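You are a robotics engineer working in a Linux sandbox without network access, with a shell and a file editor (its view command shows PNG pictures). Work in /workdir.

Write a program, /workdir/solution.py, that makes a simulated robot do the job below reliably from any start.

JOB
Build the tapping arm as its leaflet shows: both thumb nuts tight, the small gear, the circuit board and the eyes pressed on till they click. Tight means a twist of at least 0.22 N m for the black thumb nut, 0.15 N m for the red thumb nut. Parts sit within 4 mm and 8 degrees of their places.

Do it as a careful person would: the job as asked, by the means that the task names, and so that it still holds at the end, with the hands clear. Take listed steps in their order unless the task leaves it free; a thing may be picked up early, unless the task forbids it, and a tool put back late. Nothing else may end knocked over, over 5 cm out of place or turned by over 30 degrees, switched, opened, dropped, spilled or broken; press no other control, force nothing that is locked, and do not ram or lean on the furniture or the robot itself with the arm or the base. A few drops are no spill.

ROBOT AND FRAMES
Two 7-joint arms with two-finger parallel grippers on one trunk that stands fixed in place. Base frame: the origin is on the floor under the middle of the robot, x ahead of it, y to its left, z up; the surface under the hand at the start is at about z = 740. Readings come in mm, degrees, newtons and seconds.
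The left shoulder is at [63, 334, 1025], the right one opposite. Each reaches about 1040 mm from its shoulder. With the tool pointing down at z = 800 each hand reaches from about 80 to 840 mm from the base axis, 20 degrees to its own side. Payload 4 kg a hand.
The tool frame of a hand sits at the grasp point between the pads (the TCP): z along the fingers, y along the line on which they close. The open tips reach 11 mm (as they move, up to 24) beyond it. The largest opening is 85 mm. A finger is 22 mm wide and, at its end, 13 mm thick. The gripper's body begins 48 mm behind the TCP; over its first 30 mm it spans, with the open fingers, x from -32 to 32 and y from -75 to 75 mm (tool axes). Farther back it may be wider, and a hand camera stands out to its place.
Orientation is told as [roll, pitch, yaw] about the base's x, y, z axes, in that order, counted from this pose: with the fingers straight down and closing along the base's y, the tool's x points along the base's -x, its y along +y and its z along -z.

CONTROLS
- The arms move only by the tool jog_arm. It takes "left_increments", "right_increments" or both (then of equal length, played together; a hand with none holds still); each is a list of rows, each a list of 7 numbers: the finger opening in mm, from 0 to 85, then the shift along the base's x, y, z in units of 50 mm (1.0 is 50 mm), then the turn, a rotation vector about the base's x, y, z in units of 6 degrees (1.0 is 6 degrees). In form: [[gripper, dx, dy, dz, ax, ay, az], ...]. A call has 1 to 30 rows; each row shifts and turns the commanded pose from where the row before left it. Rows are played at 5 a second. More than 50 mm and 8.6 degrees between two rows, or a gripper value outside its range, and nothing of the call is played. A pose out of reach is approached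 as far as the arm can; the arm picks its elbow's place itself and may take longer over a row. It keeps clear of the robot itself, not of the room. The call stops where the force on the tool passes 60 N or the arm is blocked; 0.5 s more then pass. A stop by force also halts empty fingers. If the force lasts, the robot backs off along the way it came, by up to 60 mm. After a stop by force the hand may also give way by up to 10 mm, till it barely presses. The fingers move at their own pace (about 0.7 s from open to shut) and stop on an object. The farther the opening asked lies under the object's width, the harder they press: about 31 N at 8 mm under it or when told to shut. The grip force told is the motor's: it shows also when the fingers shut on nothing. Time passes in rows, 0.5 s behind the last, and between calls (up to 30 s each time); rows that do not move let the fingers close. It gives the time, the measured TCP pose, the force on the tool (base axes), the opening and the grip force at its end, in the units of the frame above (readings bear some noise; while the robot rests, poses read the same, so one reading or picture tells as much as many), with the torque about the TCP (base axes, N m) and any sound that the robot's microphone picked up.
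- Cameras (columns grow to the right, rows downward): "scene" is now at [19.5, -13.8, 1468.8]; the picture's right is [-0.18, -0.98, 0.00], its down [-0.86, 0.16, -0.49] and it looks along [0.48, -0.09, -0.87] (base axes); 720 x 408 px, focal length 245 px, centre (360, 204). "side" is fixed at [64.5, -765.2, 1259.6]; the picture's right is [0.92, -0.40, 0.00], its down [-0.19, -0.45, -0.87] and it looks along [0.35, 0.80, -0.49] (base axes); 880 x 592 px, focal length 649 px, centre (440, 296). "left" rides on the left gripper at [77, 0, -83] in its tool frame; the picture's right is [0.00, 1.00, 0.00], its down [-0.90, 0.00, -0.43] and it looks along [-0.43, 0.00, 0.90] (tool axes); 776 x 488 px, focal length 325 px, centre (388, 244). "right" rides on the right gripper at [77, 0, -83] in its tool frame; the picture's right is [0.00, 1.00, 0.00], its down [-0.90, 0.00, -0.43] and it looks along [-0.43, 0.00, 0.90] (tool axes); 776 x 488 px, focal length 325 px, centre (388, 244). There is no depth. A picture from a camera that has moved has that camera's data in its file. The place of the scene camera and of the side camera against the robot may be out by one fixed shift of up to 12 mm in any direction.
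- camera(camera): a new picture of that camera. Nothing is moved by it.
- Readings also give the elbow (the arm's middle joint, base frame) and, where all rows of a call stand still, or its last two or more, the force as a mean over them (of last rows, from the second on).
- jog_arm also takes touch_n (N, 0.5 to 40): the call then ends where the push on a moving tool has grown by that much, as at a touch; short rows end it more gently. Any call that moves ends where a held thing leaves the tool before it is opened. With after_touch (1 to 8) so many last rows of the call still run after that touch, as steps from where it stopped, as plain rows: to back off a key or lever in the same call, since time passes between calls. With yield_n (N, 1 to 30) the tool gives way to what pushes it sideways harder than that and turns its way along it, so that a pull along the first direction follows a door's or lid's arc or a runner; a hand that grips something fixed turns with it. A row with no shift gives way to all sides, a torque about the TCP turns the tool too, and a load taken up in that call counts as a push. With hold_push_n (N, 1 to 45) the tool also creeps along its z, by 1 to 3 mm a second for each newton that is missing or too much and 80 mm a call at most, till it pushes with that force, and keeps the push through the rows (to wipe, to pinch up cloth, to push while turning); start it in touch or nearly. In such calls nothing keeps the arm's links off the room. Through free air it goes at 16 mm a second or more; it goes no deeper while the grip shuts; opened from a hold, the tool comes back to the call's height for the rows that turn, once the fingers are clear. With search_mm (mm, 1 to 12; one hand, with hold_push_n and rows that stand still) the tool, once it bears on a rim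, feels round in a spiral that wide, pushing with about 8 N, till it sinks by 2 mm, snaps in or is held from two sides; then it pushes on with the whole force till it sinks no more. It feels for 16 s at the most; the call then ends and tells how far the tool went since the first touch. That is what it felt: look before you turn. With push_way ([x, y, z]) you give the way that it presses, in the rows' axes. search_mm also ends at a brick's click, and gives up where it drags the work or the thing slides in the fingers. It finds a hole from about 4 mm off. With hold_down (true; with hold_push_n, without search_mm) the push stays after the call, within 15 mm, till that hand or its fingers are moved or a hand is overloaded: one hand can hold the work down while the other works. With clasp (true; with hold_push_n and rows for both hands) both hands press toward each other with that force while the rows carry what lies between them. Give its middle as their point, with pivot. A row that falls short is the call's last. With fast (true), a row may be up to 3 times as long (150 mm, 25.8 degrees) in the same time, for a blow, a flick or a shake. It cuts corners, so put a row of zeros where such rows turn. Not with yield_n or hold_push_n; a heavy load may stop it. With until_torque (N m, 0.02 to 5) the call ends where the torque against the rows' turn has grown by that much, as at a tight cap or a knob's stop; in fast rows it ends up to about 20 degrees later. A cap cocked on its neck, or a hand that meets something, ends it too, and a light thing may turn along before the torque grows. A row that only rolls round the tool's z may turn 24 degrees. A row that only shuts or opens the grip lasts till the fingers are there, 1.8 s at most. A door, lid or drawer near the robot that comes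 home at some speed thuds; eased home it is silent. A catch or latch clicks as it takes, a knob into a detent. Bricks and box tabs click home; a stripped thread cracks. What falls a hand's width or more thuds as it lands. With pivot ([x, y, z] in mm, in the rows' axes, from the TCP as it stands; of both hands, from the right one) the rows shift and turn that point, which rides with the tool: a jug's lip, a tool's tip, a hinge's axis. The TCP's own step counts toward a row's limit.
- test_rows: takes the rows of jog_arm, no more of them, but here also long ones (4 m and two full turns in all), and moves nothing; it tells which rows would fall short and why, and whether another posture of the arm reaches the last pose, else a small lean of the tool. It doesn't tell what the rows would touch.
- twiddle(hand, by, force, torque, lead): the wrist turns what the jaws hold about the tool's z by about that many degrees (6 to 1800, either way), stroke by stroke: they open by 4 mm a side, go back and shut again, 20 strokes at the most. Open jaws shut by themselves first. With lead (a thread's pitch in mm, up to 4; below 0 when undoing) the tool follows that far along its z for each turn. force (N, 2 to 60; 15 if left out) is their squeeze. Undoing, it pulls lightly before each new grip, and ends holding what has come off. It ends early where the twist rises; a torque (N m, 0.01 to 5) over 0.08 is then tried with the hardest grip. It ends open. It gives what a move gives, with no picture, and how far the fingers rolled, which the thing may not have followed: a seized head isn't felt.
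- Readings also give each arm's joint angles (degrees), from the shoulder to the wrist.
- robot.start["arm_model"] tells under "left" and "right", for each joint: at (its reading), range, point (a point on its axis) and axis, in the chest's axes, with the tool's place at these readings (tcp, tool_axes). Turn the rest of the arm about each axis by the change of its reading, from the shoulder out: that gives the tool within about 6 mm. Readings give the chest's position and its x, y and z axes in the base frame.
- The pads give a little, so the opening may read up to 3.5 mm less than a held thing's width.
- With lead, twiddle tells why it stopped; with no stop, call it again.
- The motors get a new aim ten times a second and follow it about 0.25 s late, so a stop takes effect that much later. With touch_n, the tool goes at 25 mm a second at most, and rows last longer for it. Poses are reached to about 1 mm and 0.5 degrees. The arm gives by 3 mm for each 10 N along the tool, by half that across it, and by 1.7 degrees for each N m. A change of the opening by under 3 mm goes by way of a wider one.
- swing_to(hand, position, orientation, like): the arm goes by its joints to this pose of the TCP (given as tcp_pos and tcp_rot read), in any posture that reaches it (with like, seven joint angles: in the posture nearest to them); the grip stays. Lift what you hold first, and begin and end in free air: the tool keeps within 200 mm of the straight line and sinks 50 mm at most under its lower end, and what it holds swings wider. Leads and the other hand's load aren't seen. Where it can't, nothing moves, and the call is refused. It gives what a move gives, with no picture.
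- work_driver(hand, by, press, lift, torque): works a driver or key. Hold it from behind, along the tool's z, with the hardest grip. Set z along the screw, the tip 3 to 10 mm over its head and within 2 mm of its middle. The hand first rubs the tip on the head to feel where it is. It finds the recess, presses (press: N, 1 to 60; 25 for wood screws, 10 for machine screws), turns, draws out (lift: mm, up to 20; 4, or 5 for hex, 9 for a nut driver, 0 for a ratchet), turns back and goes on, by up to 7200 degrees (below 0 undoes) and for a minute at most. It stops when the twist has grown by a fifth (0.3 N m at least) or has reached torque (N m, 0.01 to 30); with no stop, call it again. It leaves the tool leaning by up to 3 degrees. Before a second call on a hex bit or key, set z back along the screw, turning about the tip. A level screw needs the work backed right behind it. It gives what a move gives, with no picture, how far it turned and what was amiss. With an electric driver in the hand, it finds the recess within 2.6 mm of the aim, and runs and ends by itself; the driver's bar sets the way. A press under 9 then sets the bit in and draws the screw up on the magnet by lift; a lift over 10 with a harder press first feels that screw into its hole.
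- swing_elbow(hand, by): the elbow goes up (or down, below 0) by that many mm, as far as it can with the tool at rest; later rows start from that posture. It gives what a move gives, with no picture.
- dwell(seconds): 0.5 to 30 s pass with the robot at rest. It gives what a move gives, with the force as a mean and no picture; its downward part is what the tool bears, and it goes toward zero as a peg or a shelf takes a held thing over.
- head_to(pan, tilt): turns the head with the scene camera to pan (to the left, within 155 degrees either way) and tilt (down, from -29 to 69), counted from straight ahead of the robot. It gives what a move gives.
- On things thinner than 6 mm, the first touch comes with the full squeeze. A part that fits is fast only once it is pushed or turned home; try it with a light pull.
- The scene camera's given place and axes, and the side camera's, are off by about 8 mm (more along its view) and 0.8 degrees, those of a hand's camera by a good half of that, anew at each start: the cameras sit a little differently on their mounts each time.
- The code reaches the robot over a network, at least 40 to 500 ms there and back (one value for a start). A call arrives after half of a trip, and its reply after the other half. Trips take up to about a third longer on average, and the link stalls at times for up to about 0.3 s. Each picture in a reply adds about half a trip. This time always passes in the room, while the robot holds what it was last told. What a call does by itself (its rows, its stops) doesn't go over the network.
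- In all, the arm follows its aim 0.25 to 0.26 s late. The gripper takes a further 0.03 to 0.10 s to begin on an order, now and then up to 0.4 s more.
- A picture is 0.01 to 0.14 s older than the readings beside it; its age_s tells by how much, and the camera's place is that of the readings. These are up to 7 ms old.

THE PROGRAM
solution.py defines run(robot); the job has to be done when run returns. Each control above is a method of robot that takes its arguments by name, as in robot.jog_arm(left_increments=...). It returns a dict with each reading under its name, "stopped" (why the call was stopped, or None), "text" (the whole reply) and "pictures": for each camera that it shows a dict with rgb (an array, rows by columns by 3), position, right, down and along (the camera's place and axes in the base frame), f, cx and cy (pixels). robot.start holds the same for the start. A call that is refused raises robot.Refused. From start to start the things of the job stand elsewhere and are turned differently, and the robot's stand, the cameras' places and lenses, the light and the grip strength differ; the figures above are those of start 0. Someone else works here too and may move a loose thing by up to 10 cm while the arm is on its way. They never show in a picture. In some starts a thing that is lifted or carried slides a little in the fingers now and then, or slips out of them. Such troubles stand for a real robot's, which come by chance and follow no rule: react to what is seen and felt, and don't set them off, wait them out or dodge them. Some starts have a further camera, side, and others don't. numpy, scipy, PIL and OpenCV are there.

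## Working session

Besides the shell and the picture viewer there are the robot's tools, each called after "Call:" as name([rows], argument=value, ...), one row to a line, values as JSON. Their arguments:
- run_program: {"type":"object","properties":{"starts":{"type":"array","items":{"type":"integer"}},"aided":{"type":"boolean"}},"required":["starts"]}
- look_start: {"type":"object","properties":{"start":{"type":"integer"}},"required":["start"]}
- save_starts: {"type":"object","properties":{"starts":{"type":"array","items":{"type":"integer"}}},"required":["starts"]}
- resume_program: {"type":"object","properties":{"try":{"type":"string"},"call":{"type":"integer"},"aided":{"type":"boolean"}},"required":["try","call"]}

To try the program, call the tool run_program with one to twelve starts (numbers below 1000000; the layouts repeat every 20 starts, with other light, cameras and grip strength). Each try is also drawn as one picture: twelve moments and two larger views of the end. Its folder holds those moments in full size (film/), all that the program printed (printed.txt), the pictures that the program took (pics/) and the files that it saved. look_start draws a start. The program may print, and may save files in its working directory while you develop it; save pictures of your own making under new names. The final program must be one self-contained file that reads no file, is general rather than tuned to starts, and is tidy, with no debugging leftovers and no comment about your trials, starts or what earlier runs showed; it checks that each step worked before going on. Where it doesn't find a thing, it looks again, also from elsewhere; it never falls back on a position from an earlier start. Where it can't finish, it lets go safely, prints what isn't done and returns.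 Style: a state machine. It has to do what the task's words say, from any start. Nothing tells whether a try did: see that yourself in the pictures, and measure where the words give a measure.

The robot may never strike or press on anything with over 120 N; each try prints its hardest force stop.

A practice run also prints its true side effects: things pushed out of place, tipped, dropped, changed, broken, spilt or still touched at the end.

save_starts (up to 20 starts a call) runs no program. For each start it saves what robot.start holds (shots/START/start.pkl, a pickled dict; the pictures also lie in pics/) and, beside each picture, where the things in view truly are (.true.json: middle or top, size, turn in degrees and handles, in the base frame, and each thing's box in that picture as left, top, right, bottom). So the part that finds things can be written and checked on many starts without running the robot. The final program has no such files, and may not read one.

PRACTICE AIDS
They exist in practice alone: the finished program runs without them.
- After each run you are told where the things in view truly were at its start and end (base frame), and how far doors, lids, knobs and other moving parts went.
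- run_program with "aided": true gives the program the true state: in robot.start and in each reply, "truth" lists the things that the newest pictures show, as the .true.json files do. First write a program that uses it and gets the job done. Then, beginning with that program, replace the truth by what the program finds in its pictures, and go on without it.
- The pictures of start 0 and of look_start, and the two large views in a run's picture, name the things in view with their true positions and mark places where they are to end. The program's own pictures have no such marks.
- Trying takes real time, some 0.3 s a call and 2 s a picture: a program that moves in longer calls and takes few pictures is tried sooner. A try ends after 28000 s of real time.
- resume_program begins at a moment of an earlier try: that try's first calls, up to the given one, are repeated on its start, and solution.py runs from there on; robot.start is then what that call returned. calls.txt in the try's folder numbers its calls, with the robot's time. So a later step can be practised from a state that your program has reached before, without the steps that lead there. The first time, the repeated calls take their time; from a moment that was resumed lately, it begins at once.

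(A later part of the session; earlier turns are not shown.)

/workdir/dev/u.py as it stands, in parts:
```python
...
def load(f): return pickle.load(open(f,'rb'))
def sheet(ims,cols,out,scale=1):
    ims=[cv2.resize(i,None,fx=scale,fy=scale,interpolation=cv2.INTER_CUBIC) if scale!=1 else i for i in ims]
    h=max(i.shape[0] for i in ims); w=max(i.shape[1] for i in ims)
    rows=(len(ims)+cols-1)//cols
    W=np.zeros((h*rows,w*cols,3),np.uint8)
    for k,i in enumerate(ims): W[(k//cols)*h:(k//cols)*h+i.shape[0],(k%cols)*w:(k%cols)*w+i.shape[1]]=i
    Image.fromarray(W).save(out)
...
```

```bash
cd /workdir && cat src/20_kit.py src/30_space.py
```

```text
# --------------------------------------------------------------------------
# The kit and the workplace. Every shape stands on z = 0 of its own frame.
# --------------------------------------------------------------------------

TABLE = 740.0
PLATE = 18.0
POST, FORK, ELBOW, CUP = (-65, 20), (5, 20), (45, 20), (90, -40)
MOTOR_BAY, BATTERY_BAY, SOCKET = (-65, -17), (12, -40), (80, 48)
POST_TOP = 92.0


def cradle(at, length, width, gap, top, wall=2.7):
    stub = (length - gap) / 2
    ends = [box(wall, width + 2 * wall, PLATE, top, "black", (at[0] + s * (length + wall) / 2, at[1]))
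            for s in (-1, 1)]
    return ends + [box(stub, wall, PLATE, top, "black",
                       (at[0] + s * (gap + stub) / 2, at[1] + r * (width + wall) / 2))
                   for s in (-1, 1) for r in (-1, 1)]


BASE = Shape([
    box(240, 140, 0, 17.4, "grey", edges="t"),
    cylinder(8, PLATE, 89, "steel", POST, "s"), cylinder(6, 89, POST_TOP, "steel", POST, ""),
    box(9.3, 31.5, PLATE, 57.4, "black", FORK),
    *(box(9.3, 4.7, 57.4, 66, "black", (FORK[0], FORK[1] + s * 13.4)) for s in (-1, 1)),
    box(43, 14, PLATE, 21.5, "black", SOCKET), cylinder(32, PLATE, 33, "purple", CUP),
    *cradle(MOTOR_BAY, 42, 22, 23, 25.5), *cradle(BATTERY_BAY, 50, 28, 26.5, 24.7)], step=2.0)

LEAFLET = Shape([box(197 - front, 420, 0, min(265, (front + 6) / 0.545), "white", (front / 2, 0))
                 for front in range(0, 150, 6)])

BLOCK = Shape([box(36, 36, 0, 40, "brown")], [(circle(6), 40)])

# What stands round the bench, seen from the bench's near left corner.
BENCH_DEPTH = 486
SURROUNDINGS = Shape([
    box(430, 600, 0, 88, "white", (255, 324)), cylinder(206, 0, 188, "green", (245, 200)),
    box(430, 300, 0, 340, "white", (255, 520)), box(180, 700, 0, 92, "black", (396, -1146)),
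    box(180, 600, 0, 112, "black", (396, -1186)), box(60, 600, 0, 520, "white", (460, -1236)),
    box(230, 600, 0, 10, "black", (148, -1146)), box(100, 2600, 0, 900, "white", (BENCH_DEPTH + 50, -400))])


class Grip:
    """Jaws `width` apart at `point`, closing along `across` (None: any way),
    their tips `floor` above the part's underside."""

    def __init__(self, width, floor, across=None, point=(0, 0)):
        self.width, self.floor, self.across, self.point = width, floor, across, np.array(point, float)


class Kind:
    """A sort of part. It looks the same after a turn by `period` (0: any turn)."""

    def __init__(self, shape, period, grips):
        self.shape, self.period, self.grips = shape, period, grips


def washer(diameter, height, hole, colour, floor):
    shape = Shape([cylinder(diameter, 0, height, colour)], [(circle(hole), height)], 1.0)
    return Kind(shape, 0, [Grip(diameter, floor)])


def toothed(outline, height, hole, colour, floor):
    radii = np.hypot(*outline.T)
    marks = [(outline, height), (circle(hole), height)]
    shape = Shape([cylinder(radii.max() + radii.min(), 0, height, colour, edges="")], marks, 1.0)
    return Kind(shape, 0, [Grip(2 * radii.max() - 0.5, floor)])


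KINDS = {
    "motor": Kind(Shape([box(40, 20, 0, 25, "blue"), cylinder(12, 25, 27, "steel", edges="t"),
                         cylinder(5, 27, 39, "steel", edges="ts")], step=1.0),
                  180, [Grip(40, 10, 0), Grip(20, 10, 90)]),
    "battery": Kind(Shape([box(48, 26, 0, 19, "yellow"), box(38, 18, 18.9, 19.1, "black", edges="t")], step=1.0),
                    180, [Grip(26, 8.5, 90), Grip(48, 8.5, 0)]),
    "board": Kind(Shape([box(50, 26, 0, 8.3, "green"), box(12, 12, 8.3, 9.7, "black", edges="t"),
                         *(cylinder(5, 8.3, 12, "white", (s * 16, 0), "") for s in (-1, 1))], step=1.0),
                  180, [Grip(26, 2, 90), Grip(50, 2, 0)]),
    "small gear": toothed(star(18, 10.5, 8.5, 0.2, 0.3), 13, 2.4, "red", 3),
    "spacer": washer(21, 29, 4.4, "orange", 14),
    "big gear": toothed(star(40, 25.5, 23, 0.25, 0.3), 10, 4.4, "white", 2),
    "upper arm": Kind(Shape([box(110, 20, 0, 13, "teal"), *(cylinder(28, 0, 13, "teal", (s * 55, 0)) for s in (-1, 1)),
                             cylinder(6, 13, 38, "steel", (55, 0), "s")], [(circle(4.6, (-55, 0)), 13)], 1.0),
                      360, [Grip(20, 2, 90, (-27, 0)), Grip(20, 2, 90, (-8, 0))]),
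    "ring": washer(24, 9, 4.4, "brass", 2),
    "black nut": toothed(star(8, 17, 13.9, 0.23, 0.37), 14, 4.4, "black", 3),
    "forearm": Kind(Shape([box(75, 20, 0, 14, "white"), cylinder(26, 0, 14, "white", (-37.5, 0)),
                           cylinder(25, 0, 14, "white", (37.5, 0)), box(18, 52, 0, 13, "white", (7.5, 0)),
                           cylinder(22.4, 13.9, 14.1, "purple", (37.5, 0), "t"),
                           *(cylinder(4.5, 13, 20, "steel", (7.5, s * 17), "") for s in (-1, 1))],
                          [(circle(3.4, (-37.5, 0)), 14), (circle(5.5, (37.5, 0)), 14)], 1.0),
                    360, [Grip(20, 2, 90, (-15.4, 0)), Grip(52, 2, 90, (7.5, 0))]),
    "tapper": Kind(Shape([cylinder(16, 66, 90, "purple"), cylinder(10, 0, 66, "steel", edges="s")], step=1.0),
                   0, [Grip(16, 70)]),
    "red nut": toothed(star(8, 13, 10.7, 0.22, 0.34), 12, 3.4, "red", 3),
    "eye": Kind(Shape([cylinder(17, 0, 8, "white", edges="bs"), cylinder(13, 8, 12.5, "white", edges=""),
                       cylinder(9.4, 12.5, 13.4, "black", edges="t")], step=1.0), 0, [Grip(17, 2.5)]),
}


# --------------------------------------------------------------------------
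# Where a hand can be. A stance is (x, y, z, yaw, lean): the fingers close along
# a level line and lean about it.
# --------------------------------------------------------------------------

SIDES = {"left": 1, "right": -1}
UPPER_ARM, LOWER_ARM, HAND_LENGTH = 421.0, 314.0, 309.5
MARGINS = (1.5, 3, 5, 8, 12, 20)
UP = np.array([0, 0, 1.0, 0, 0])


def tool_axes(stances):
    stances = np.asarray(stances, float)
    turns = Rotation.from_euler("yz", stances[..., [4, 3]], degrees=True)
    return turns.as_matrix() * [-1, 1, -1]


def tool_pose(stance):
    return pose(stance[:3], tool_axes(stance))


def stance_of(tool, near_yaw):
    yaw = near_yaw + wrap(math.degrees(math.atan2(-tool[0, 1], tool[1, 1])) - near_yaw)
    return np.r_[tool[:3, 3], yaw, math.degrees(math.atan2(tool[2, 0], -tool[2, 2]))]


def tip_reach(opening):
    """How far the finger tips stand beyond the TCP."""
    return math.sqrt(57.0 ** 2 - (opening / 2 - 5.7) ** 2) - 32.65


def skin(xs, ys, zs, step):
    axes = [np.linspace(a, b, max(2, math.ceil((b - a) / step) + 1)) for a, b in (xs, ys, zs)]
    grid = np.stack(np.meshgrid(*axes), -1).reshape(-1, 3)
    return grid[((grid == grid.min(0)) | (grid == grid.max(0))).any(1)]


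def finger_boxes(opening):
    reach, half = tip_reach(opening), opening / 2
    one = [((-11, 11), (half, half + 14), (reach - 38, reach)),
           ((-20, 20), (half + 2, half + 30), (reach - 60, reach - 36)),
           ((-14, 14), (max(half + 30, 45), max(half + 34, 72)), (-80, -18))]
    return one + [(xs, (-ys[1], -ys[0]), zs) for xs, ys, zs in one]


HAND_BOXES = [((-32, 32), (-45, 45), (-80, -48)), ((-60, -35), (-30, 30), (-105, -70)),
              ((55, 105), (-20, 20), (-108, -62)), ((30, 85), (-47, 47), (-150, -122))]
WRIST = np.vstack([np.c_[circle(46), np.full(64, z)][::3] for z in range(-80, -370, -20)])


@functools.lru_cache(None)
def hand_points(opening):
    """Points on the hand (tool frame), and which of them are on the finger ends."""
    boxes = finger_boxes(opening)
    points = np.vstack([skin(*b, 4 if k % 3 == 0 else 7) for k, b in enumerate(boxes)]
                       + [skin(*b, 9) for b in HAND_BOXES] + [WRIST])
    return points, points[:, 2] > tip_reach(opening) - 35


def shoulder_of(side):
    return np.array([60.0, 330.0 * SIDES[side], 1025.0])


def wrist_from_shoulder(side, stances):
    stances = np.asarray(stances, float)
    return stances[..., :3] - HAND_LENGTH * tool_axes(stances)[..., 2] - shoulder_of(side)


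def twist_of(side, stances):
    """Roll of the last joint with the elbow up; its stops lie near 0 and 360."""
    way = wrist_from_shoulder(side, stances)
    return np.asarray(stances)[..., 3] - np.degrees(np.arctan2(way[..., 1], way[..., 0]))


def unwound(side, stances):
    """The same stances, with the yaw counted so that it lies between the stops."""
    stances = np.array(stances, float)
    stances[..., 3] -= 360 * (twist_of(side, stances) // 360)
    return stances


def strain(side, stances, slack=0.0):
    """0 for easy stances, more toward the arm's limits, infinite beyond them."""
    way = wrist_from_shoulder(side, stances)
    span, spare = np.linalg.norm(way, axis=-1), 180 - np.abs(twist_of(side, stances) - 180)
    cost = (np.clip((330 - span) / 75, 0, None) ** 2 + np.clip((span - 670) / 55, 0, None) ** 2
            + np.clip((45 - spare) / 35, 0, None) ** 2)
    possible = (span > 257 - slack) & (span < 727 + slack / 2) & (spare > 18 - 2 * slack) & (way[..., 0] > 40)
    return np.where(possible, cost, np.inf)


class Relief:
    """The heights of all that stands on and round the bench, a cell to the mm."""

    CORNER, SIZE = np.array([-100, -1000]), np.array([1400, 2000])

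    def __init__(self, bodies):
        corners = [apply(T, solid.corners()) for shape, T in bodies for solid in shape.solids]
        self.patches = sorted(((c[:, 2].max(), c[:, :2]) for c in corners), key=lambda patch: patch[0])
        self.grown = {}

    def heights(self, points, margin):
        """The highest thing within `margin` of each point, seen from above."""
        if margin not in self.grown:
            cells = np.zeros(self.SIZE[::-1], np.uint16)
            for top, outline in self.patches:
                wide = (outline[:, None] + margin * circle(1.0)).reshape(-1, 2) - self.CORNER
                cv2.fillConvexPoly(cells, cv2.convexHull(np.rint(wide).astype(np.int32)), int(top * 10))
            self.grown[margin] = cells
        cell = np.clip((points[..., :2] - self.CORNER + 0.5).astype(int), 0, self.SIZE - 1)
        return self.grown[margin][cell[..., 1], cell[..., 0]] / 10

    def clearance(self, stances, opening, load=None, margins=MARGINS):
        """For each stance the widest of the margins that hand and load keep."""
        stances = np.atleast_2d(stances)
        local, on_finger = hand_points(round(opening))
        if load is not None:
            local, on_finger = np.vstack([local, load]), np.r_[on_finger, np.zeros(len(load), bool)]
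        points = local @ tool_axes(stances).transpose(0, 2, 1) + stances[:, None, :3]
        widest = np.zeros(len(stances))
        open_ = np.flatnonzero((points[..., 2] - np.where(on_finger, 0.5, 6)).min(1) > TABLE)
        for margin in margins:
            gap = np.where(on_finger, 0.5, min(margin, 10))
            open_ = open_[(points[open_, :, 2] - gap > self.heights(points[open_], margin)).all(1)]
            widest[open_] = margin
        return widest


def between(a, b, step=15.0):
    count = math.ceil(max(np.linalg.norm((b - a)[:3]), 1.8 * abs(b[3] - a[3]), 3 * abs(b[4] - a[4])) / step)
    return np.linspace(a, b, count + 2)


def at_height(stance, z):
    return np.r_[stance[:2], z, stance[3:]]


def find_route(side, start, goal, relief, opening, load=None, lowest=0.0):
    """Stances up, across and down to the goal that keep clear of everything, or None."""
    middle = (start + goal) / 2
    nearer = shoulder_of(side)[0] + 260
    bends = [[]] + [[np.r_[middle[0] - back, middle[1:]]] for back in (70, 140, -70)]
    bends += [[np.r_[max(nearer, s[0] - back), s[1:]] for s in (start, goal)] for back in (100, 200)]
    bends += [[np.r_[start[:3], goal[3:]]], [np.r_[goal[:3], start[3:]]]]
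    bends += [[np.r_[x, s[1:]], np.r_[x, s[1:3], goal[3:]], np.r_[x, goal[1:]]]
              for s in (start, middle) for x in (nearer + 40, nearer + 140, nearer + 260)]
    floor = max(min(start[2], goal[2]), lowest)
    slack = next((s for s in (5, 10, 20) if np.isfinite(strain(side, start, s - 2))), 40)
    options = [(rise + 45 * k ** 0.5, floor + rise, bend) for k, bend in enumerate(bends)
               for rise in (0, 20, 40, 65, 90, 120, 160, 220, 290)]
    for margin in (20, 8, 3):
        for _, z, bend in sorted(options, key=lambda option: option[0]):
            legs = [at_height(start, max(z, start[2])), *(at_height(b, z) for b in bend),
                    at_height(goal, max(z, goal[2]))]
            stances = np.vstack([between(a, b) for a, b in zip(legs, legs[1:])])
            if not np.isfinite(strain(side, stances, slack)).all():
                continue
            if all(relief.clearance(part, opening, load, (margin,)).all() for part in (stances[::4], stances)):
                return legs + [goal]
    return None
```

```bash
cd /workdir && cat src/35_plan.py src/40_arm.py dev/mk.py dev/xh.py dev/world.py dev/u.py
```

```text
# --------------------------------------------------------------------------
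# Choosing a hand and a grasp
# --------------------------------------------------------------------------

LEANS = (0, 8, -8, 16, -16, 24, -24, 32, 40)
PLAY_AT_PICK, PLAY_AT_PLACE = 12.0, 8.0
CRAMP = {0: np.inf, 1.5: 6.0, 3: 2.5, 5: 1.2, 8: 0.6, 12: 0.25, 20: 0.0}


@dataclasses.dataclass
class Grasp:
    cost: float
    side: str
    grip: Grip
    pick: np.ndarray
    place: np.ndarray


def grip_stance(grip, T, yaw, lean):
    """The stance in which the jaws hold the upright part at T."""
    a = math.radians(lean)
    pinch = apply(T, [*grip.point, grip.floor + 11 * abs(math.sin(a)) + 12 * math.cos(a)])
    along = tool_axes([0, 0, 0, yaw, lean])[:, 2]
    return np.r_[pinch - (tip_reach(grip.width) - 12) * along, yaw, lean]


def grip_options(side, kind, grip, T, lean, relief, play):
    """Stances for this grip, and what each costs."""
    if grip.across is None:
        yaws = yaw_of(T) + np.arange(0, 360, 15)
    else:
        yaws = yaw_of(T) + grip.across + np.array([-90, 90])
    stances = unwound(side, [grip_stance(grip, T, yaw, lean) for yaw in yaws])
    cost = strain(side, stances) + strain(side, stances + 55 * UP)
    easy = np.isfinite(cost)
    if easy.any():
        cost[easy] += [CRAMP[m] for m in relief.clearance(stances[easy], grip.width + play)]
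    if grip.across is not None and lean:
        points, on_finger = hand_points(round(grip.width))
        for k, stance in enumerate(stances):
            if kind.shape.distance(apply(inverse(T) @ tool_pose(stance), points[~on_finger])).min() < 5:
                cost[k] = np.inf
    return stances, cost


def grasps(kind, source, target, relief, leans=LEANS, sides=SIDES):
    """All ways to carry a part from `source` to `target`, the best first."""
    found = []
    for side, (rank, grip), lean in itertools.product(sides, enumerate(kind.grips), leans):
        picks, pick_cost = grip_options(side, kind, grip, source, lean, relief, PLAY_AT_PICK)
        if not np.isfinite(pick_cost).any():
            continue
        places, place_cost = grip_options(side, kind, grip, target, lean, relief, PLAY_AT_PLACE)
        cost = pick_cost[:, None] + place_cost + np.abs(picks[:, None, 3] - places[:, 3]) / 400
        if kind.period == 360:
            cost[0, 1] = cost[1, 0] = np.inf
        cost += abs(lean) / 10 + 0.5 * rank + max(0, -SIDES[side] * source[1, 3]) / 120
        for i, j in zip(*np.unravel_index(np.argsort(cost, None)[:3], cost.shape)):
            if np.isfinite(cost[i, j]):
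                found.append(Grasp(cost[i, j], side, grip, picks[i], places[j]))
    return sorted(found, key=lambda grasp: grasp.cost)


# --------------------------------------------------------------------------
# Choosing where to look from
# --------------------------------------------------------------------------

LENS = np.array([77.0, 0, -83])
SIGHT = unit([-0.3, 0, 0.95])


def viewpoints(side, target, distance, relief):
    """Stances from which the hand's camera sees the target from that far, the best first."""
    stances = np.array([(0, 0, 0, yaw, lean) for yaw in range(0, 360, 20)
                        for lean in (-30, -18, -6, 6, 18, 30, 42)], float)
    axes = tool_axes(stances)
    stances[:, :3] = target - axes @ (LENS + distance * SIGHT)
    stances = unwound(side, stances)
    cost = strain(side, stances) + np.abs(stances[:, 4] - 10) / 25
    ray = target - np.arange(50, distance, 10)[:, None] * (axes @ SIGHT)[:, None]
    easy = np.isfinite(cost) & (relief.heights(ray, 3) < ray[..., 2]).all(1)
    easy[easy] = relief.clearance(stances[easy], 85, margins=(20,)) > 0
    return stances[easy][np.argsort(cost[easy])]


# --------------------------------------------------------------------------
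# Moving an arm
# --------------------------------------------------------------------------

class Arm:
    """One arm. Every move starts from the measured pose, so no error builds up."""

    def __init__(self, link, side):
        self.link, self.side = link, side
        self.opening = min(85.0, self.width)

    def reading(self, name):
        return self.link.readings[f"{self.side}_{name}"]

    @property
    def width(self):
        return self.reading("width")

    @property
    def tool(self):
        axes = Rotation.from_euler("xyz", self.reading("tcp_rot"), degrees=True).as_matrix()
        return pose(self.reading("tcp_pos"), axes * [-1, 1, -1])

    @property
    def stance(self):
        stance = stance_of(self.tool, 0.0)
        twist = 180 - SIDES[self.side] * self.reading("joint angles")[6]
        return stance_of(self.tool, stance[3] + twist - twist_of(self.side, stance))

    def rows(self, stances, pace):
        """Rows along straight legs through the stances; long legs ease in and out."""
        rows, aim, start = [], self.tool, self.stance
        for end in stances:
            goal = tool_pose(end)
            angle = max(np.hypot(*(end - start)[3:]), np.linalg.norm(turn_between(aim, goal)))
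            count = max(1, math.ceil(np.linalg.norm(goal[:3, 3] - aim[:3, 3]) / pace), math.ceil(angle / 7.8))
            eased = pace > 15 and count > 1
            shares = np.cumsum([0.3, 0.7] + [1] * (count - 1) + [0.7, 0.3] if eased else [1] * count)
            for share in shares / shares[-1]:
                ahead = tool_pose(start + (end - start) * share)
                rows.append([self.opening, *(ahead[:3, 3] - aim[:3, 3]) / 50, *turn_between(aim, ahead) / 6])
                aim = ahead
            start = end
        return rows

    def play(self, rows, **options):
        """Plays the rows; tells why they stopped, if they did."""
        for k in range(0, len(rows), 30):
            chunk = [[float(value) for value in row] for row in rows[k:k + 30]]
            stopped = self.link.call("jog_arm", **{f"{self.side}_increments": chunk}, **options)["stopped"]
            if stopped:
                return stopped
        return None

    def still(self, count=1):
        return [[self.opening, 0, 0, 0, 0, 0, 0]] * count

    def move(self, *stances, opening=None, pace=40.0, rest=0, **options):
        if opening is not None:
            self.opening = float(np.clip(opening, 0, 85))
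        return self.play(self.rows(stances, pace) + self.still(rest), **options)

    def shift(self, by, pace=20.0, **options):
        """A plain shift that leaves the hand's turn alone."""
        count = max(1, math.ceil(np.linalg.norm(by) / pace))
        return self.play([[self.opening, *np.divide(by, 50 * count), 0, 0, 0]] * count, **options)

    def home_in(self, stance, tolerance=0.4, tries=4, **options):
        """Repeats a small move until the hand stands right, seen from above."""
        for _ in range(tries):
            stopped = self.move(stance, pace=8, **options)
            if stopped or np.hypot(*(self.stance - stance)[:2]) < tolerance:
                return stopped
        return None

    def set_jaws(self, opening):
        self.opening = float(np.clip(opening, 0, 85))
        self.play(self.still(2))

    def push(self, newtons, rows=5, **options):
        return self.play(self.still(rows), hold_push_n=newtons, push_way=[0, 0, -1], **options)


class Link:
    """The robot, its newest readings, and whether anything has clicked."""

    def __init__(self, robot):
        self.robot, self.readings, self.clicks = robot, dict(robot.start), 0

    def call(self, control, **arguments):
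        reply = getattr(self.robot, control)(**arguments)
        self.readings.update(reply)
        return reply
"""python dev/mk.py [extra.py] [upto] -> solution.py"""
import sys,glob,os
upto=int(sys.argv[2]) if len(sys.argv)>2 else 99
s=''.join(open(f).read() for f in sorted(glob.glob('src/*.py')) if int(os.path.basename(f)[:2])<=upto)
if len(sys.argv)>1: s+='\n\n'+open(sys.argv[1]).read()
open('solution.py','w').write(s); compile(s,'solution.py','exec'); print(len(s.splitlines()),'lines')
import pickle,re
NAMES={'arm base':'base','blue motor':'motor','yellow battery':'battery','orange spacer':'spacer','big white gear':'big gear','teal upper arm':'upper arm','brass ring':'ring','white forearm':'forearm','purple tapper':'tapper','small red gear':'small gear','green circuit board':'board','black thumb nut':'black nut','red thumb nut':'red nut','googly eye':'eye'}
_c=Link.call
def call(self,control,**k):
    r=_c(self,control,**k)
    x=[l[:330] for l in r['text'].splitlines() if not l.startswith(('left_','right_','chest','head p','clock','taken','truth')) and 'joints allow' not in l and 'stops so far' not in l]
    x=['TOUCH' if 'changed by as much' in l else l for l in x]
    if x: print('   >>',control,'|'.join(x))
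    return r
Link.call=call
np.set_printoptions(precision=1,suppress=True,linewidth=200)
def tr(L):
    P={};e=0
    for t in L:
        n=NAMES.get(t['name'],t['name'].split()[-1])
        if n=='eye': e+=1; n=f'eye {e}'
        P[n]=pose((*t['centre'][:2],t['foot_top_z'][0]),yaw=t['yaw'])
    return P
def show(a,t,z=0): print(t,a.link.readings['clock'],a.stance-z,'F',np.array(a.reading('ft_force')),'Tz',a.reading('torque')[2],'w',a.width)
def pic(a,name,*want):
    r=a.link.robot.camera(camera=a.side); pickle.dump(dict(pic=r['pictures'][a.side],tool=a.tool,width=a.width,truth=r.get('truth')),open(name.replace(' ','_')+'.pkl','wb'))
    if want: print('  truth',[(NAMES[x['name']],x['centre'][:2],x['foot_top_z'],x['yaw'],x['tilt']) for x in r['truth'] if NAMES.get(x['name']) in want])
    return r['truth']
import sys; sys.path.insert(0,'dev')
from u import *
import json,time
def src(upto=99):
    return ''.join(open(f).read() for f in sorted(glob.glob('src/*.py')) if int(os.path.basename(f)[:2])<=upto)
NAMES={'arm base':'base','blue motor':'motor','yellow battery':'battery','orange spacer':'spacer','big white gear':'big gear','teal upper arm':'upper arm','brass ring':'ring','white forearm':'forearm','purple tapper':'tapper','small red gear':'small gear','green circuit board':'board','black thumb nut':'black nut','red thumb nut':'red nut','googly eye':'eye'}
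def truth(s):
    T={}
    for f in sorted(glob.glob(f'shots/{s%20}/pics/*.true.json')):
        for t in json.load(open(f))['things']: T[(t['name'],tuple(t['centre']))]=t
    out={}; e=0
    for (n,c),t in sorted(T.items()):
        n=NAMES.get(n,n.split()[-1])
        if n=='eye': e+=1; n=f'eye {e}'
        out[n]=(c[0],c[1],t['foot_top_z'][0],t['yaw'])
    return out
import os; os.environ["OMP_NUM_THREADS"]="1"; os.environ["OPENBLAS_NUM_THREADS"]="1"
import pickle, numpy as np, cv2, glob
from PIL import Image
def load(f): return pickle.load(open(f,'rb'))
def sheet(ims,cols,out,scale=1):
    ims=[cv2.resize(i,None,fx=scale,fy=scale,interpolation=cv2.INTER_CUBIC) if scale!=1 else i for i in ims]
    h=max(i.shape[0] for i in ims); w=max(i.shape[1] for i in ims)
    rows=(len(ims)+cols-1)//cols
    W=np.zeros((h*rows,w*cols,3),np.uint8)
    for k,i in enumerate(ims): W[(k//cols)*h:(k//cols)*h+i.shape[0],(k%cols)*w:(k%cols)*w+i.shape[1]]=i
    Image.fromarray(W).save(out)
import os
from scipy.spatial.transform import Rotation as Rot
np.set_printoptions(precision=3,suppress=True,linewidth=160)
def camRT(p):
    R=np.stack([p['right'],p['down'],p['along']],1).astype(float)
    U,_,V=np.linalg.svd(R); return U@V, np.array(p['position'],float)
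def proj0(p,X):
    R,t=camRT(p); q=(np.asarray(X,float)-t)@R
    return q[...,:2]/q[...,2:]*p['f']+[p['cx']-.5,p['cy']-.5]
def gam(im,g=0.7): return (255*(im/255.)**g).astype(np.uint8)
def crop(im,c,r,size):
    s=size/(2*r); M=np.array([[s,0,size/2-s*c[0]],[0,s,size/2-s*c[1]]])
    return cv2.warpAffine(im,M,(size,size),flags=cv2.INTER_CUBIC)
```

```bash
cd /workdir && cat dev/dims.py dev/fitbase2.py dev/x5b.py dev/x4b.py dev/x3b.py; ls runs/011_start0 runs/010_start13 runs/006_start13 runs/008_start13 runs/009_start13
```

```text
import sys; sys.path.insert(0,'dev')
from u import *
exec(open('src/00_head.py').read()+open('src/10_geom.py').read())
class View:
    def __init__(s,p,hand):
        s.hand=hand; s.rgb=p['rgb']; R,t=camRT(p); s.given=pose(t,R); s.f=p['f']; s.c=np.array([p['cx']-.5,p['cy']-.5])
        im=cv2.GaussianBlur(s.rgb.astype(np.float32),(0,0),0.6)
        s.gx=cv2.Scharr(im,-1,1,0)/32; s.gy=cv2.Scharr(im,-1,0,1)/32
    def project(s,X,mount):
        q=apply(inverse(nudged(s.given,mount)),X); return q[...,:2]/q[...,2:]*s.f+s.c
    def search(s,uv,n,L):
        off=np.arange(-L-.5,L+.51,.5); g=(uv[:,None]+n[:,None]*off[:,None]).astype(np.float32)
        d=cv2.remap(s.gx,g,None,cv2.INTER_CUBIC)*n[:,None,:1]+cv2.remap(s.gy,g,None,cv2.INTER_CUBIC)*n[:,None,1:]
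        m=np.linalg.norm(d,axis=2); mid=m[:,1:-1]
        sc=np.where((mid>=m[:,:-2])&(mid>=m[:,2:]),mid*np.exp(-.5*(off[1:-1]/(0.7*L))**2),0)
        k=sc.argmax(1)+1; i=np.arange(len(k)); a,b,c=m[i,k-1],m[i,k],m[i,k+1]
        o=off[k]+.25*np.clip((a-c)/np.minimum(a-2*b+c,-1e-6),-2,2)
        return o,np.where(sc.max(1)>0,b,0)
FING=Shape([box(24,30,-30,14,'k',(0,s*56)) for s in (-1,1)]+[box(42,130+40,-100,-22,'k')])
CAM=pose([77,0,-83],np.array([[0,1,0],[-.9028,0,-.43],[-.43,0,.9028]]).T)
def visible(v,shape,T,mount):
    C=nudged(v.given,mount); eye=apply(inverse(T),C[:3,3]); p,t,o=shape.edges(eye)
    X=apply(T,p); uv=v.project(X,mount); tt=v.project(apply(T,p+.1*t),mount)-uv
    tool=inverse(v.given@inverse(CAM))
    ok=~shape.hides(o,eye)&(uv>4).all(1)&(uv<[771,483]).all(1)&~FING.hides(apply(tool,X),apply(tool,C[:3,3]),1)
    ok&=np.linalg.norm(tt,axis=1)>0.03
    return ok,uv,unit(tt)[:,::-1]*[1,-1]
def solve(views,build,x,free,sig={},Ls=(5,4,3,3,2,2,1.5,1.5,1.5),verbose=True):
    """build(x)->(shape,T); mounts in x as Rm0..5, Lm0..5"""
    x=dict(x); x0=dict(x); mt=lambda x,v:np.array([x[f'{v.hand}m{i}'] for i in range(6)])
    def P(x):
        sh,T=build(x); out=[]
        for v in views:
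            m=mt(x,v); eye=apply(inverse(T),nudged(v.given,m)[:3,3]); out.append(v.project(apply(T,sh.edges(eye)[0]),m))
        return np.vstack(out)
    for L in Ls:
        sh,T=build(x); OK=[];N=[];O=[];W=[]
        for v in views:
            ok,uv,n=visible(v,sh,T,mt(x,v)); o,g=v.search(np.clip(uv,-50,900),n,L); OK.append(ok);N.append(n);O.append(o);W.append(np.clip((g-1.5)/5,0,1))
        ok,n,o,w=map(np.concatenate,(OK,N,O,W)); w=w*ok/(1+(o/(0.35*L))**2)**2
        p0=P(x); J=[]
        for k in free:
            for h in (1e-3,-1e-3):
                y=dict(x); y[k]+=h; p1=P(y)
                if p1.shape==p0.shape: break
            J.append(((p1-p0)*n).sum(1)/h)
        J=np.array(J).T; pr=np.array([1/sig.get(k,30)**2 for k in free])
        H=J.T@(J*w[:,None])/.3**2+np.diag(pr); d=np.linalg.solve(H,J.T@(w*o)/.3**2-pr*np.array([x[k]-x0[k] for k in free]))
        for k,dd in zip(free,d): x[k]+=dd
    sd=np.sqrt(np.diag(np.linalg.inv(H)))
    if verbose: print('n',ok.sum(),'w %.0f'%w.sum(),'rms %.2f'%np.sqrt((w*o*o).sum()/w.sum()),' '.join(f'{k}={x[k]:.2f}' +(f'({s:.1f})' if s>.15 else '') for k,s in zip(free,sd)))
    return x
def draw(v,build,x,size=600,r=None):
    sh,T=build(x); m=np.array([x[f'{v.hand}m{i}'] for i in range(6)]); ok,uv,n=visible(v,sh,T,m)
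    a=v.project(apply(T,sh.corners),m); c=(a.max(0)+a.min(0))/2; r=r or (a.max(0)-a.min(0)).max()*.55
    im=gam(crop(v.rgb,c,r,size),.6); s=size/2/r
    for p in uv[ok]: cv2.circle(im,tuple(np.round(((p-c)*s+size/2)*16).astype(int)),12,(0,255,255),-1,cv2.LINE_AA,4)
    return im[::-1,::-1]
def LV(n,run='004_start3'): return View(load(f'runs/{run}/{n}.pkl')['pic'],n[0])
from fitbase import *
x=pickle.load(open('dev/base_x.pkl','rb')); x.update(x=455,y=40,yaw=-90,sh=21,su=80,sv=48,sl=42,sw=14,ph=88.5)
import calib0
run='005_start14'
V={}
for h in 'RL':
    P=[load(f'runs/{run}/{h}_base_{k}.pkl')['pic'] for k in range(11)]
    c=calib0.calib(P); print(h,c[0][:3],np.degrees(c[0][3:]),*c[1:]); c7=calib0.calib(P,8); print(c7[0],c7[4])
    for i in range(6): x[f'{h}m{i}']=c[0][i]*(1 if i<3 else 57.3)
    V[h]=[LV(f'{h}_base_{k}',run) for k in range(11)]
Rm=[f'Rm{i}' for i in range(6)]; Lm=[f'Lm{i}' for i in range(6)]
dims=[k for k in x if k not in Rm+Lm+['z','ph']]
for h,m in (('R',Rm),('L',Lm)):
    x=solve(V[h],build,x,['x','y','yaw','z']+m,Ls=(4,3,3,2,2,1.5,1.5)); x['z']=740
x=solve(V['R']+V['L'],build,x,dims+Rm+Lm,sig={k:2 for k in dims},Ls=(2,2,1.5,1.5,1.5,1.5))
pickle.dump(x,open('dev/base_x2.pkl','wb'))
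sheet([draw(v,build,x,900) for v in (V['R'][5],V['L'][8])],2,'dev/t.png')
def run(robot):
    P=tr(robot.start['truth']); L=Link(robot); A={s:Arm(L,s) for s in SIDES}
    park={'left':unwound('left',[260,620,1100,100,0]),'right':unwound('right',[260,-620,1100,-100,0])}
    for s,a in A.items():
        a.move(at_height(a.stance,1130))
        g=unwound(s,[370,SIDES[s]*330,1130,SIDES[s]*70,0])
        L.call('swing_to',hand=s,position=list(g[:3]),orientation=[0,0,float(wrap(g[3]))],like=[0,0,0,90,0,90,110])
        a.move(park[s])
    r=robot.camera(camera='scene'); pickle.dump(dict(pic=r['pictures']['scene'],truth=r['truth']),open('scene.pkl','wb')); P.update(tr(r['truth']))
    Tx,Ty=np.round(P['tapper'][:2,3]); C=np.array([Tx-150,Ty+710,740])
    lf=[P['leaflet']] if 'leaflet' in P else [pose((Tx+237-40,Ty+330+d,740),yaw=-90) for d in (-40,40)]
    R=Relief([(SURROUNDINGS,pose(C)),(BASE,P['base']),(KINDS['tapper'].shape,P['tapper'])]+[(LEAFLET,l@pose(yaw=90)) for l in lf])
    B=P['base'][:3,3]+[0,0,25]
    for s,a in A.items():
        V=viewpoints(s,B,270,R); tw=twist_of(s,V); shots=[]
        for t in ((60,120,180,240,300) if s=='left' else (300,240,180,120,60)):
            m=np.abs(tw-t)<30
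            if m.any(): shots.append((f'{s}_base_{t}',V[m][0]))
        for k,dx in enumerate((110,330)):
            V=viewpoints(s,C+[dx,-130 if s=='left' else -680,0],330,R)
            if len(V): shots.append((f'{s}_side_{k}',V[0]))
        for n,v in shots:
            rt=find_route(s,a.stance,v,R,85)
            if rt is None: print('noroute',n); continue
            if a.move(*rt,rest=1): break
            pic(a,n)
        a.move(*find_route(s,a.stance,park[s],R,85)); print(s,len(shots),a.reading('joint angles'))
def run(robot):
    L=Link(robot); L.call('dwell',seconds=0.5); a=Arm(L,'right')
    a.shift([0,0,80]); a.move(unwound('right',[450,-100,950,-90,0]),rest=1); P=tr(pic(a,'ov'))
    def fetch(n,T,tgt,entry,yaw=None,toyaw=None,lean=0):
        g=KINDS[n].grips[0]
        if yaw is None: yaw,toyaw=yaw_of(T),yaw_of(tgt)
        pick=unwound('right',grip_stance(g,T,yaw,lean)); 
        a.move(at_height(a.stance,940),at_height(pick,940),pick+12*UP,opening=g.width+12); a.home_in(pick+5*UP); a.move(pick,pace=3,touch_n=5); a.set_jaws(0); show(a,n+' picked',pick)
        place=unwound('right',grip_stance(g,tgt,toyaw,lean)); z=max(930,place[2]+entry+15)
        a.move(at_height(a.stance,z),at_height(place,z),place+(entry+12)*UP,rest=1); pic(a,n+'_over'); a.home_in(place+(entry+4)*UP)
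        a.shift([0,0,-entry-8],pace=1.5,touch_n=3); show(a,'touch',place); return place
    def leave(n,w,*want):
        a.set_jaws(w+8); a.shift([0,0,50]); return tr(pic(a,n+'_after',*want))
    teal=pose((558.2,27.6,797.3),yaw=-86)
    tgt=teal@pose((55,0,13),yaw=-53.13)@pose((37.5,0,0))
    place=fetch('forearm',pose((421,-203,740),yaw=-108),tgt,25)
    if a.stance[2]-place[2]>4:
        a.push(6,search_mm=3); show(a,'search',place); a.shift([0,0,place[2]-3-a.stance[2]],pace=1.5,touch_n=3); show(a,'touch',place)
    P=leave('forearm',20,'forearm','base','upper arm'); print(tgt[:3,3],yaw_of(tgt))
    F=tgt; t=F@pose((37.5,0,0)); t[2,3]=758
    place=fetch('tapper',pose((505,-340,745)),t,68,-90,-90)
    if a.stance[2]-place[2]>4:
        a.push(4,search_mm=3); show(a,'search',place); a.shift([0,0,place[2]-3-a.stance[2]],pace=1.5,touch_n=3); show(a,'touch',place)
    P=leave('tapper',16,'forearm','base','tapper')
    place=fetch('red nut',pose((513,-283,740)),teal@pose((55,0,27)),12,-90,-120)
    for k in range(6):
        L.call('twiddle',hand='right',by=720,torque=0.21,lead=1.0); show(a,'twiddled',place); pic(a,'rn3','red nut','base','forearm')
        if L.readings['stopped']: break
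    P=leave('red nut',34,'forearm','base','tapper'); 
    a.move(unwound('right',[*a.stance[:3],-100,0]))
    F=P['forearm']; F[2,3]=810.3
    for xy,s in (((565,-180),1),((716,-281),-1)):
        place=fetch('eye',pose((*xy,740)),F@pose((7.5,17*s,13)),8,-90 if s>0 else -120,yaw_of(F)+(0 if s>0 else 0))
        for f in (5,8,11,14,18,22,26):
            a.push(f,rows=4,yield_n=3); show(a,f'push {f}',place)
            if 'snap' in L.readings['text']: break
        a.push(1,rows=5); show(a,'unload',place)
        leave(f'eye{s}',17,'eye','forearm','base')
    a.shift([0,0,40]); pic(a,'end','eye','forearm','base','tapper','small gear','red nut','black nut')
def run(robot):
    L=Link(robot); L.call('dwell',seconds=0.5); A={s:Arm(L,s) for s in SIDES}
    l,a=A['left'],A['right']
    l.move(at_height(l.stance,1000),unwound('left',[260,620,1080,100,0]))
    def fetch(n,xy,z0,yaw,to,toyaw,entry):
        g=KINDS[n].grips[0]; pick=unwound('right',grip_stance(g,pose((*xy,z0)),yaw,0)); 
        a.move(at_height(a.stance,1000),at_height(pick,1000),pick+12*UP,opening=g.width+12); a.home_in(pick+5*UP); a.move(pick,pace=3,touch_n=5); a.set_jaws(0)
        place=unwound('right',grip_stance(g,pose(to),toyaw,0))
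        a.move(at_height(a.stance,960),at_height(place,960),place+(entry+12)*UP,rest=1); pic(a,n+'_over'); a.home_in(place+(entry+4)*UP)
        a.shift([0,0,-entry-8],pace=1.5,touch_n=3); show(a,'touch',place); return place
    place=fetch('black nut',(469,-441),740,-90,(556.2,82.2,819),-120,13)
    pic(a,'bn1','black nut','base')
    a.push(6,search_mm=3); show(a,'search',place); pic(a,'bn2','black nut','base')
    for k in range(8):
        L.call('twiddle',hand='right',by=360,torque=0.3,lead=1.5); show(a,'twiddled',place); pic(a,'bn3','black nut','base')
        if k>=2 and L.readings.get('fingers rolled',360)<200: break
runs/006_start13:
battery_after.pkl
battery_hover.pkl
battery_over.pkl
big_gear_after.pkl
big_gear_hover.pkl
big_gear_over.pkl
black_nut_after.pkl
black_nut_hover.pkl
black_nut_over.pkl
board_after.pkl
board_hover.pkl
board_over.pkl
calls.txt
eye_1_after.pkl
eye_1_hover.pkl
eye_1_over.pkl
eye_2_after.pkl
eye_2_hover.pkl
eye_2_over.pkl
film
film.png
forearm_after.pkl
forearm_hover.pkl
forearm_over.pkl
motor_after.pkl
motor_hover.pkl
motor_over.pkl
pics
printed.txt
red_nut_after.pkl
red_nut_hover.pkl
red_nut_over.pkl
ring_after.pkl
ring_hover.pkl
ring_over.pkl
small_gear_after.pkl
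small_gear_hover.pkl
small_gear_over.pkl
solution.py
spacer_after.pkl
spacer_hover.pkl
spacer_over.pkl
tapper_after.pkl
tapper_hover.pkl
tapper_over.pkl
upper_arm_after.pkl
upper_arm_hover.pkl
upper_arm_over.pkl

runs/008_start13:
battery_after.pkl
battery_hover.pkl
battery_over.pkl
big_gear_after.pkl
big_gear_hover.pkl
big_gear_over.pkl
black_nut_after.pkl
black_nut_hover.pkl
black_nut_over.pkl
board_after.pkl
board_hover.pkl
board_over.pkl
calls.txt
film
film.png
motor_after.pkl
motor_hover.pkl
motor_over.pkl
pics
printed.txt
ring_after.pkl
ring_hover.pkl
ring_over.pkl
small_gear_after.pkl
small_gear_hover.pkl
small_gear_over.pkl
solution.py
spacer_after.pkl
spacer_hover.pkl
spacer_over.pkl
upper_arm_after.pkl
upper_arm_hover.pkl
upper_arm_over.pkl

runs/009_start13:
black_nut_over.pkl
bn1.pkl
bn2.pkl
bn3.pkl
calls.txt
film
film.png
pics
printed.txt
solution.py

runs/010_start13:
calls.txt
end.pkl
eye-1_after.pkl
eye1_after.pkl
eye_over.pkl
film
film.png
forearm_after.pkl
forearm_over.pkl
ov.pkl
pics
printed.txt
red_nut_after.pkl
red_nut_over.pkl
rn3.pkl
solution.py
tapper_after.pkl
tapper_over.pkl

runs/011_start0:
calls.txt
film
film.png
left_base_120.pkl
left_base_180.pkl
left_base_240.pkl
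left_base_300.pkl
left_base_60.pkl
left_side_0.pkl
left_side_1.pkl
pics
printed.txt
right_base_120.pkl
right_base_180.pkl
right_base_240.pkl
right_base_300.pkl
right_base_60.pkl
right_side_0.pkl
right_side_1.pkl
scene.pkl
solution.py
```

View /workdir/dev/t.png

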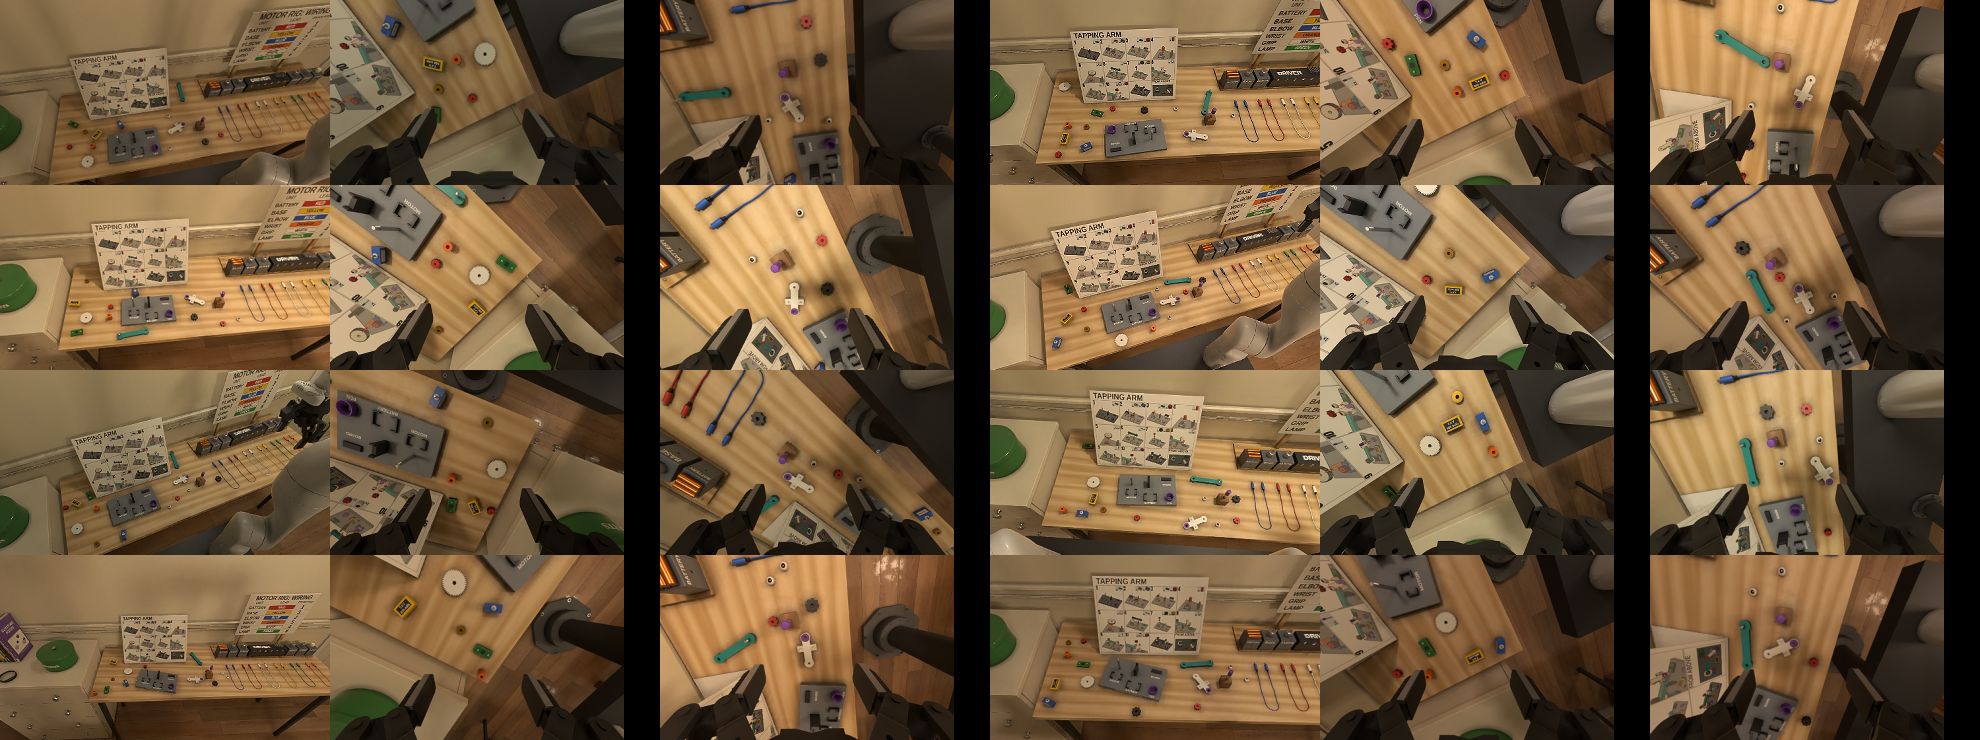

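```bash
cd /workdir && python - <<'E'
import sys; sys.path.insert(0,'dev')
from world import *
d=load('runs/011_start0/scene.pkl'); print(d['pic'].keys())
for t in d['truth']: print({k:v for k,v in t.items() if k not in('box',)})
for s in (0,2,4,7,8,11,15,18):
    for n in ('scene','left_base_60','left_base_180','left_side_0','left_side_1','right_base_60','right_side_0','right_side_1'):
        try: d=load(f'runs/011_start{s}/{n}.pkl')
        except: print(s,n,'none'); continue
        p=d['pic']; print(s,n,round(p['f'],1),p['rgb'].shape[:2],np.percentile(p['rgb'].reshape(-1,3),[1,50,99],axis=0).astype(int).ravel(),end=' | ') if n in('scene','left_side_0','right_side_0') else None
    print()
E
```

```text
dict_keys(['position', 'right', 'down', 'along', 'f', 'cx', 'cy', 'age_s', 'rgb'])
{'name': 'arm base', 'centre': [318.0, 41.0, 786.0], 'size': [240.0, 140.0, 92.0], 'yaw': -90.0, 'tilt': 0, 'foot_top_z': [740.0, 831.0]}
{'name': 'blue motor', 'centre': [435.0, 98.0, 759.0], 'size': [40.0, 20.0, 39.0], 'yaw': 27.0, 'tilt': 0, 'foot_top_z': [740.0, 779.0]}
{'name': 'yellow battery', 'centre': [401.0, 212.0, 749.0], 'size': [48.0, 26.0, 19.0], 'yaw': -44.0, 'tilt': 0, 'foot_top_z': [740.0, 759.0]}
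{'name': 'orange spacer', 'centre': [343.0, 232.0, 754.0], 'size': [21.0, 21.0, 29.0], 'yaw': -46.0, 'tilt': 0, 'foot_top_z': [740.0, 769.0]}
{'name': 'big white gear', 'centre': [277.0, 256.0, 745.0], 'size': [51.0, 51.0, 10.0], 'yaw': -91.0, 'tilt': 0, 'foot_top_z': [740.0, 750.0]}
{'name': 'teal upper arm', 'centre': [596.0, -256.0, 759.0], 'size': [138.0, 28.0, 38.0], 'yaw': -3.0, 'tilt': 0, 'foot_top_z': [740.0, 778.0]}
{'name': 'brass ring', 'centre': [433.0, 274.0, 744.0], 'size': [24.0, 24.0, 9.0], 'yaw': -157.0, 'tilt': 0, 'foot_top_z': [740.0, 749.0]}
{'name': 'white forearm', 'centre': [368.0, -178.0, 750.0], 'size': [100.0, 52.0, 20.0], 'yaw': -69.0, 'tilt': 0, 'foot_top_z': [740.0, 760.0]}
{'name': 'purple tapper', 'centre': [355.0, -290.0, 790.0], 'size': [16.0, 16.0, 90.0], 'yaw': -90.0, 'tilt': 0, 'foot_top_z': [745.0, 835.0]}
{'name': 'small red gear', 'centre': [363.0, 343.0, 746.0], 'size': [21.0, 21.0, 13.0], 'yaw': 51.0, 'tilt': 0, 'foot_top_z': [740.0, 753.0]}
{'name': 'green circuit board', 'centre': [487.0, 336.0, 746.0], 'size': [50.0, 26.0, 12.0], 'yaw': -126.0, 'tilt': 0, 'foot_top_z': [740.0, 752.0]}
{'name': 'black thumb nut', 'centre': [273.0, -295.0, 747.0], 'size': [34.0, 34.0, 14.0], 'yaw': 57.0, 'tilt': 0, 'foot_top_z': [740.0, 754.0]}
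{'name': 'red thumb nut', 'centre': [294.0, -383.0, 746.0], 'size': [26.0, 26.0, 12.0], 'yaw': 86.0, 'tilt': 0, 'foot_top_z': [740.0, 752.0]}
{'name': 'googly eye', 'centre': [446.0, -149.0, 747.0], 'size': [17.0, 17.0, 14.0], 'yaw': 105.0, 'tilt': 0, 'foot_top_z': [740.0, 754.0]}
{'name': 'googly eye', 'centre': [271.0, -119.0, 747.0], 'size': [17.0, 17.0, 14.0], 'yaw': -23.0, 'tilt': 0, 'foot_top_z': [740.0, 754.0]}
{'name': 'lid', 'centre': [450.0, 620.0, 908.0], 'size': [202.0, 202.0, 34.0], 'yaw': -95.0, 'tilt': 0, 'foot_top_z': [891.0, 925.0], 'handles': [[450.0, 620.0, 920.0]]}
0 scene 244.8 (408, 720) [ 22  16   8 112  88  59 161 138 106] | 0 left_side_0 324.9 (488, 776) [ 10   8   5  83  72  50 162 149 120] | 0 right_side_0 324.9 (488, 776) [ 10   6   3  90  70  47 168 132 100] | 
2 scene 302.2 (408, 720) [ 27  16   0 133 108  74 209 174 142] | 2 left_side_0 324.9 (488, 776) [ 21  14   6 126  97  65 199 165 127] | 2 right_side_0 324.9 (488, 776) [ 15  10   4 135 100  66 236 188 147] | 
4 scene 287.2 (408, 720) [ 41  32  14 146 114  76 238 186 143] | 4 left_side_0 324.9 (488, 776) [ 17  13   6 131 113  76 211 183 145] | 4 right_side_0 324.9 (488, 776) [ 26  20  10 142 108  74 247 203 159] | 
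7 scene 266.9 (408, 720) [ 32  23   9 154 118  81 225 191 156] | 7 left_side_0 324.9 (488, 776) [ 14  10   4 128 116  84 225 204 171] | 7 right_side_0 324.9 (488, 776) [ 16  11   6 112  87  63 203 159 120] | 
8 scene 246.5 (408, 720) [ 22  18   9  99  84  59 172 149 116] | 8 left_side_0 324.9 (488, 776) [  8   5   2  96  79  53 166 132  99] | 8 right_side_0 324.9 (488, 776) [ 11   8   3 104  77  50 182 146 109] | 
11 scene 295.7 (408, 720) [ 34  28  14 138 114  77 226 187 149] | 11 left_side_0 324.9 (488, 776) [ 12   9   4 115 100  71 211 181 144] | 11 right_side_0 324.9 (488, 776) [ 13  10   5 112  96  68 218 184 146] | 
15 scene 243.2 (408, 720) [ 29  20   9 115  93  64 183 154 119] | 15 left_side_0 324.9 (488, 776) [ 14   9   4 109  81  49 187 158 120] | 15 right_side_0 324.9 (488, 776) [ 16  11   5 136  94  60 223 168 128] | 
18 scene 326.0 (408, 720) [ 33  26  11 121  96  66 187 152 123] | 18 left_side_0 324.9 (488, 776) [ 12   7   4  85  63  41 159 132 102] | 18 right_side_0 324.9 (488, 776) [ 13   8   4 110  79  53 183 141 109] | 
```

```bash
cd /workdir && python - <<'E'
import sys; sys.path.insert(0,'dev')
from world import *
ims=[load(f'runs/011_start{s}/{n}.pkl')['pic']['rgb'] for s,n in ((0,'right_side_0'),(4,'right_side_0'),(8,'left_side_0'),(18,'right_side_1'))]
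sheet(ims,2,'dev/t.png')
E
```

```text
(no output)
```

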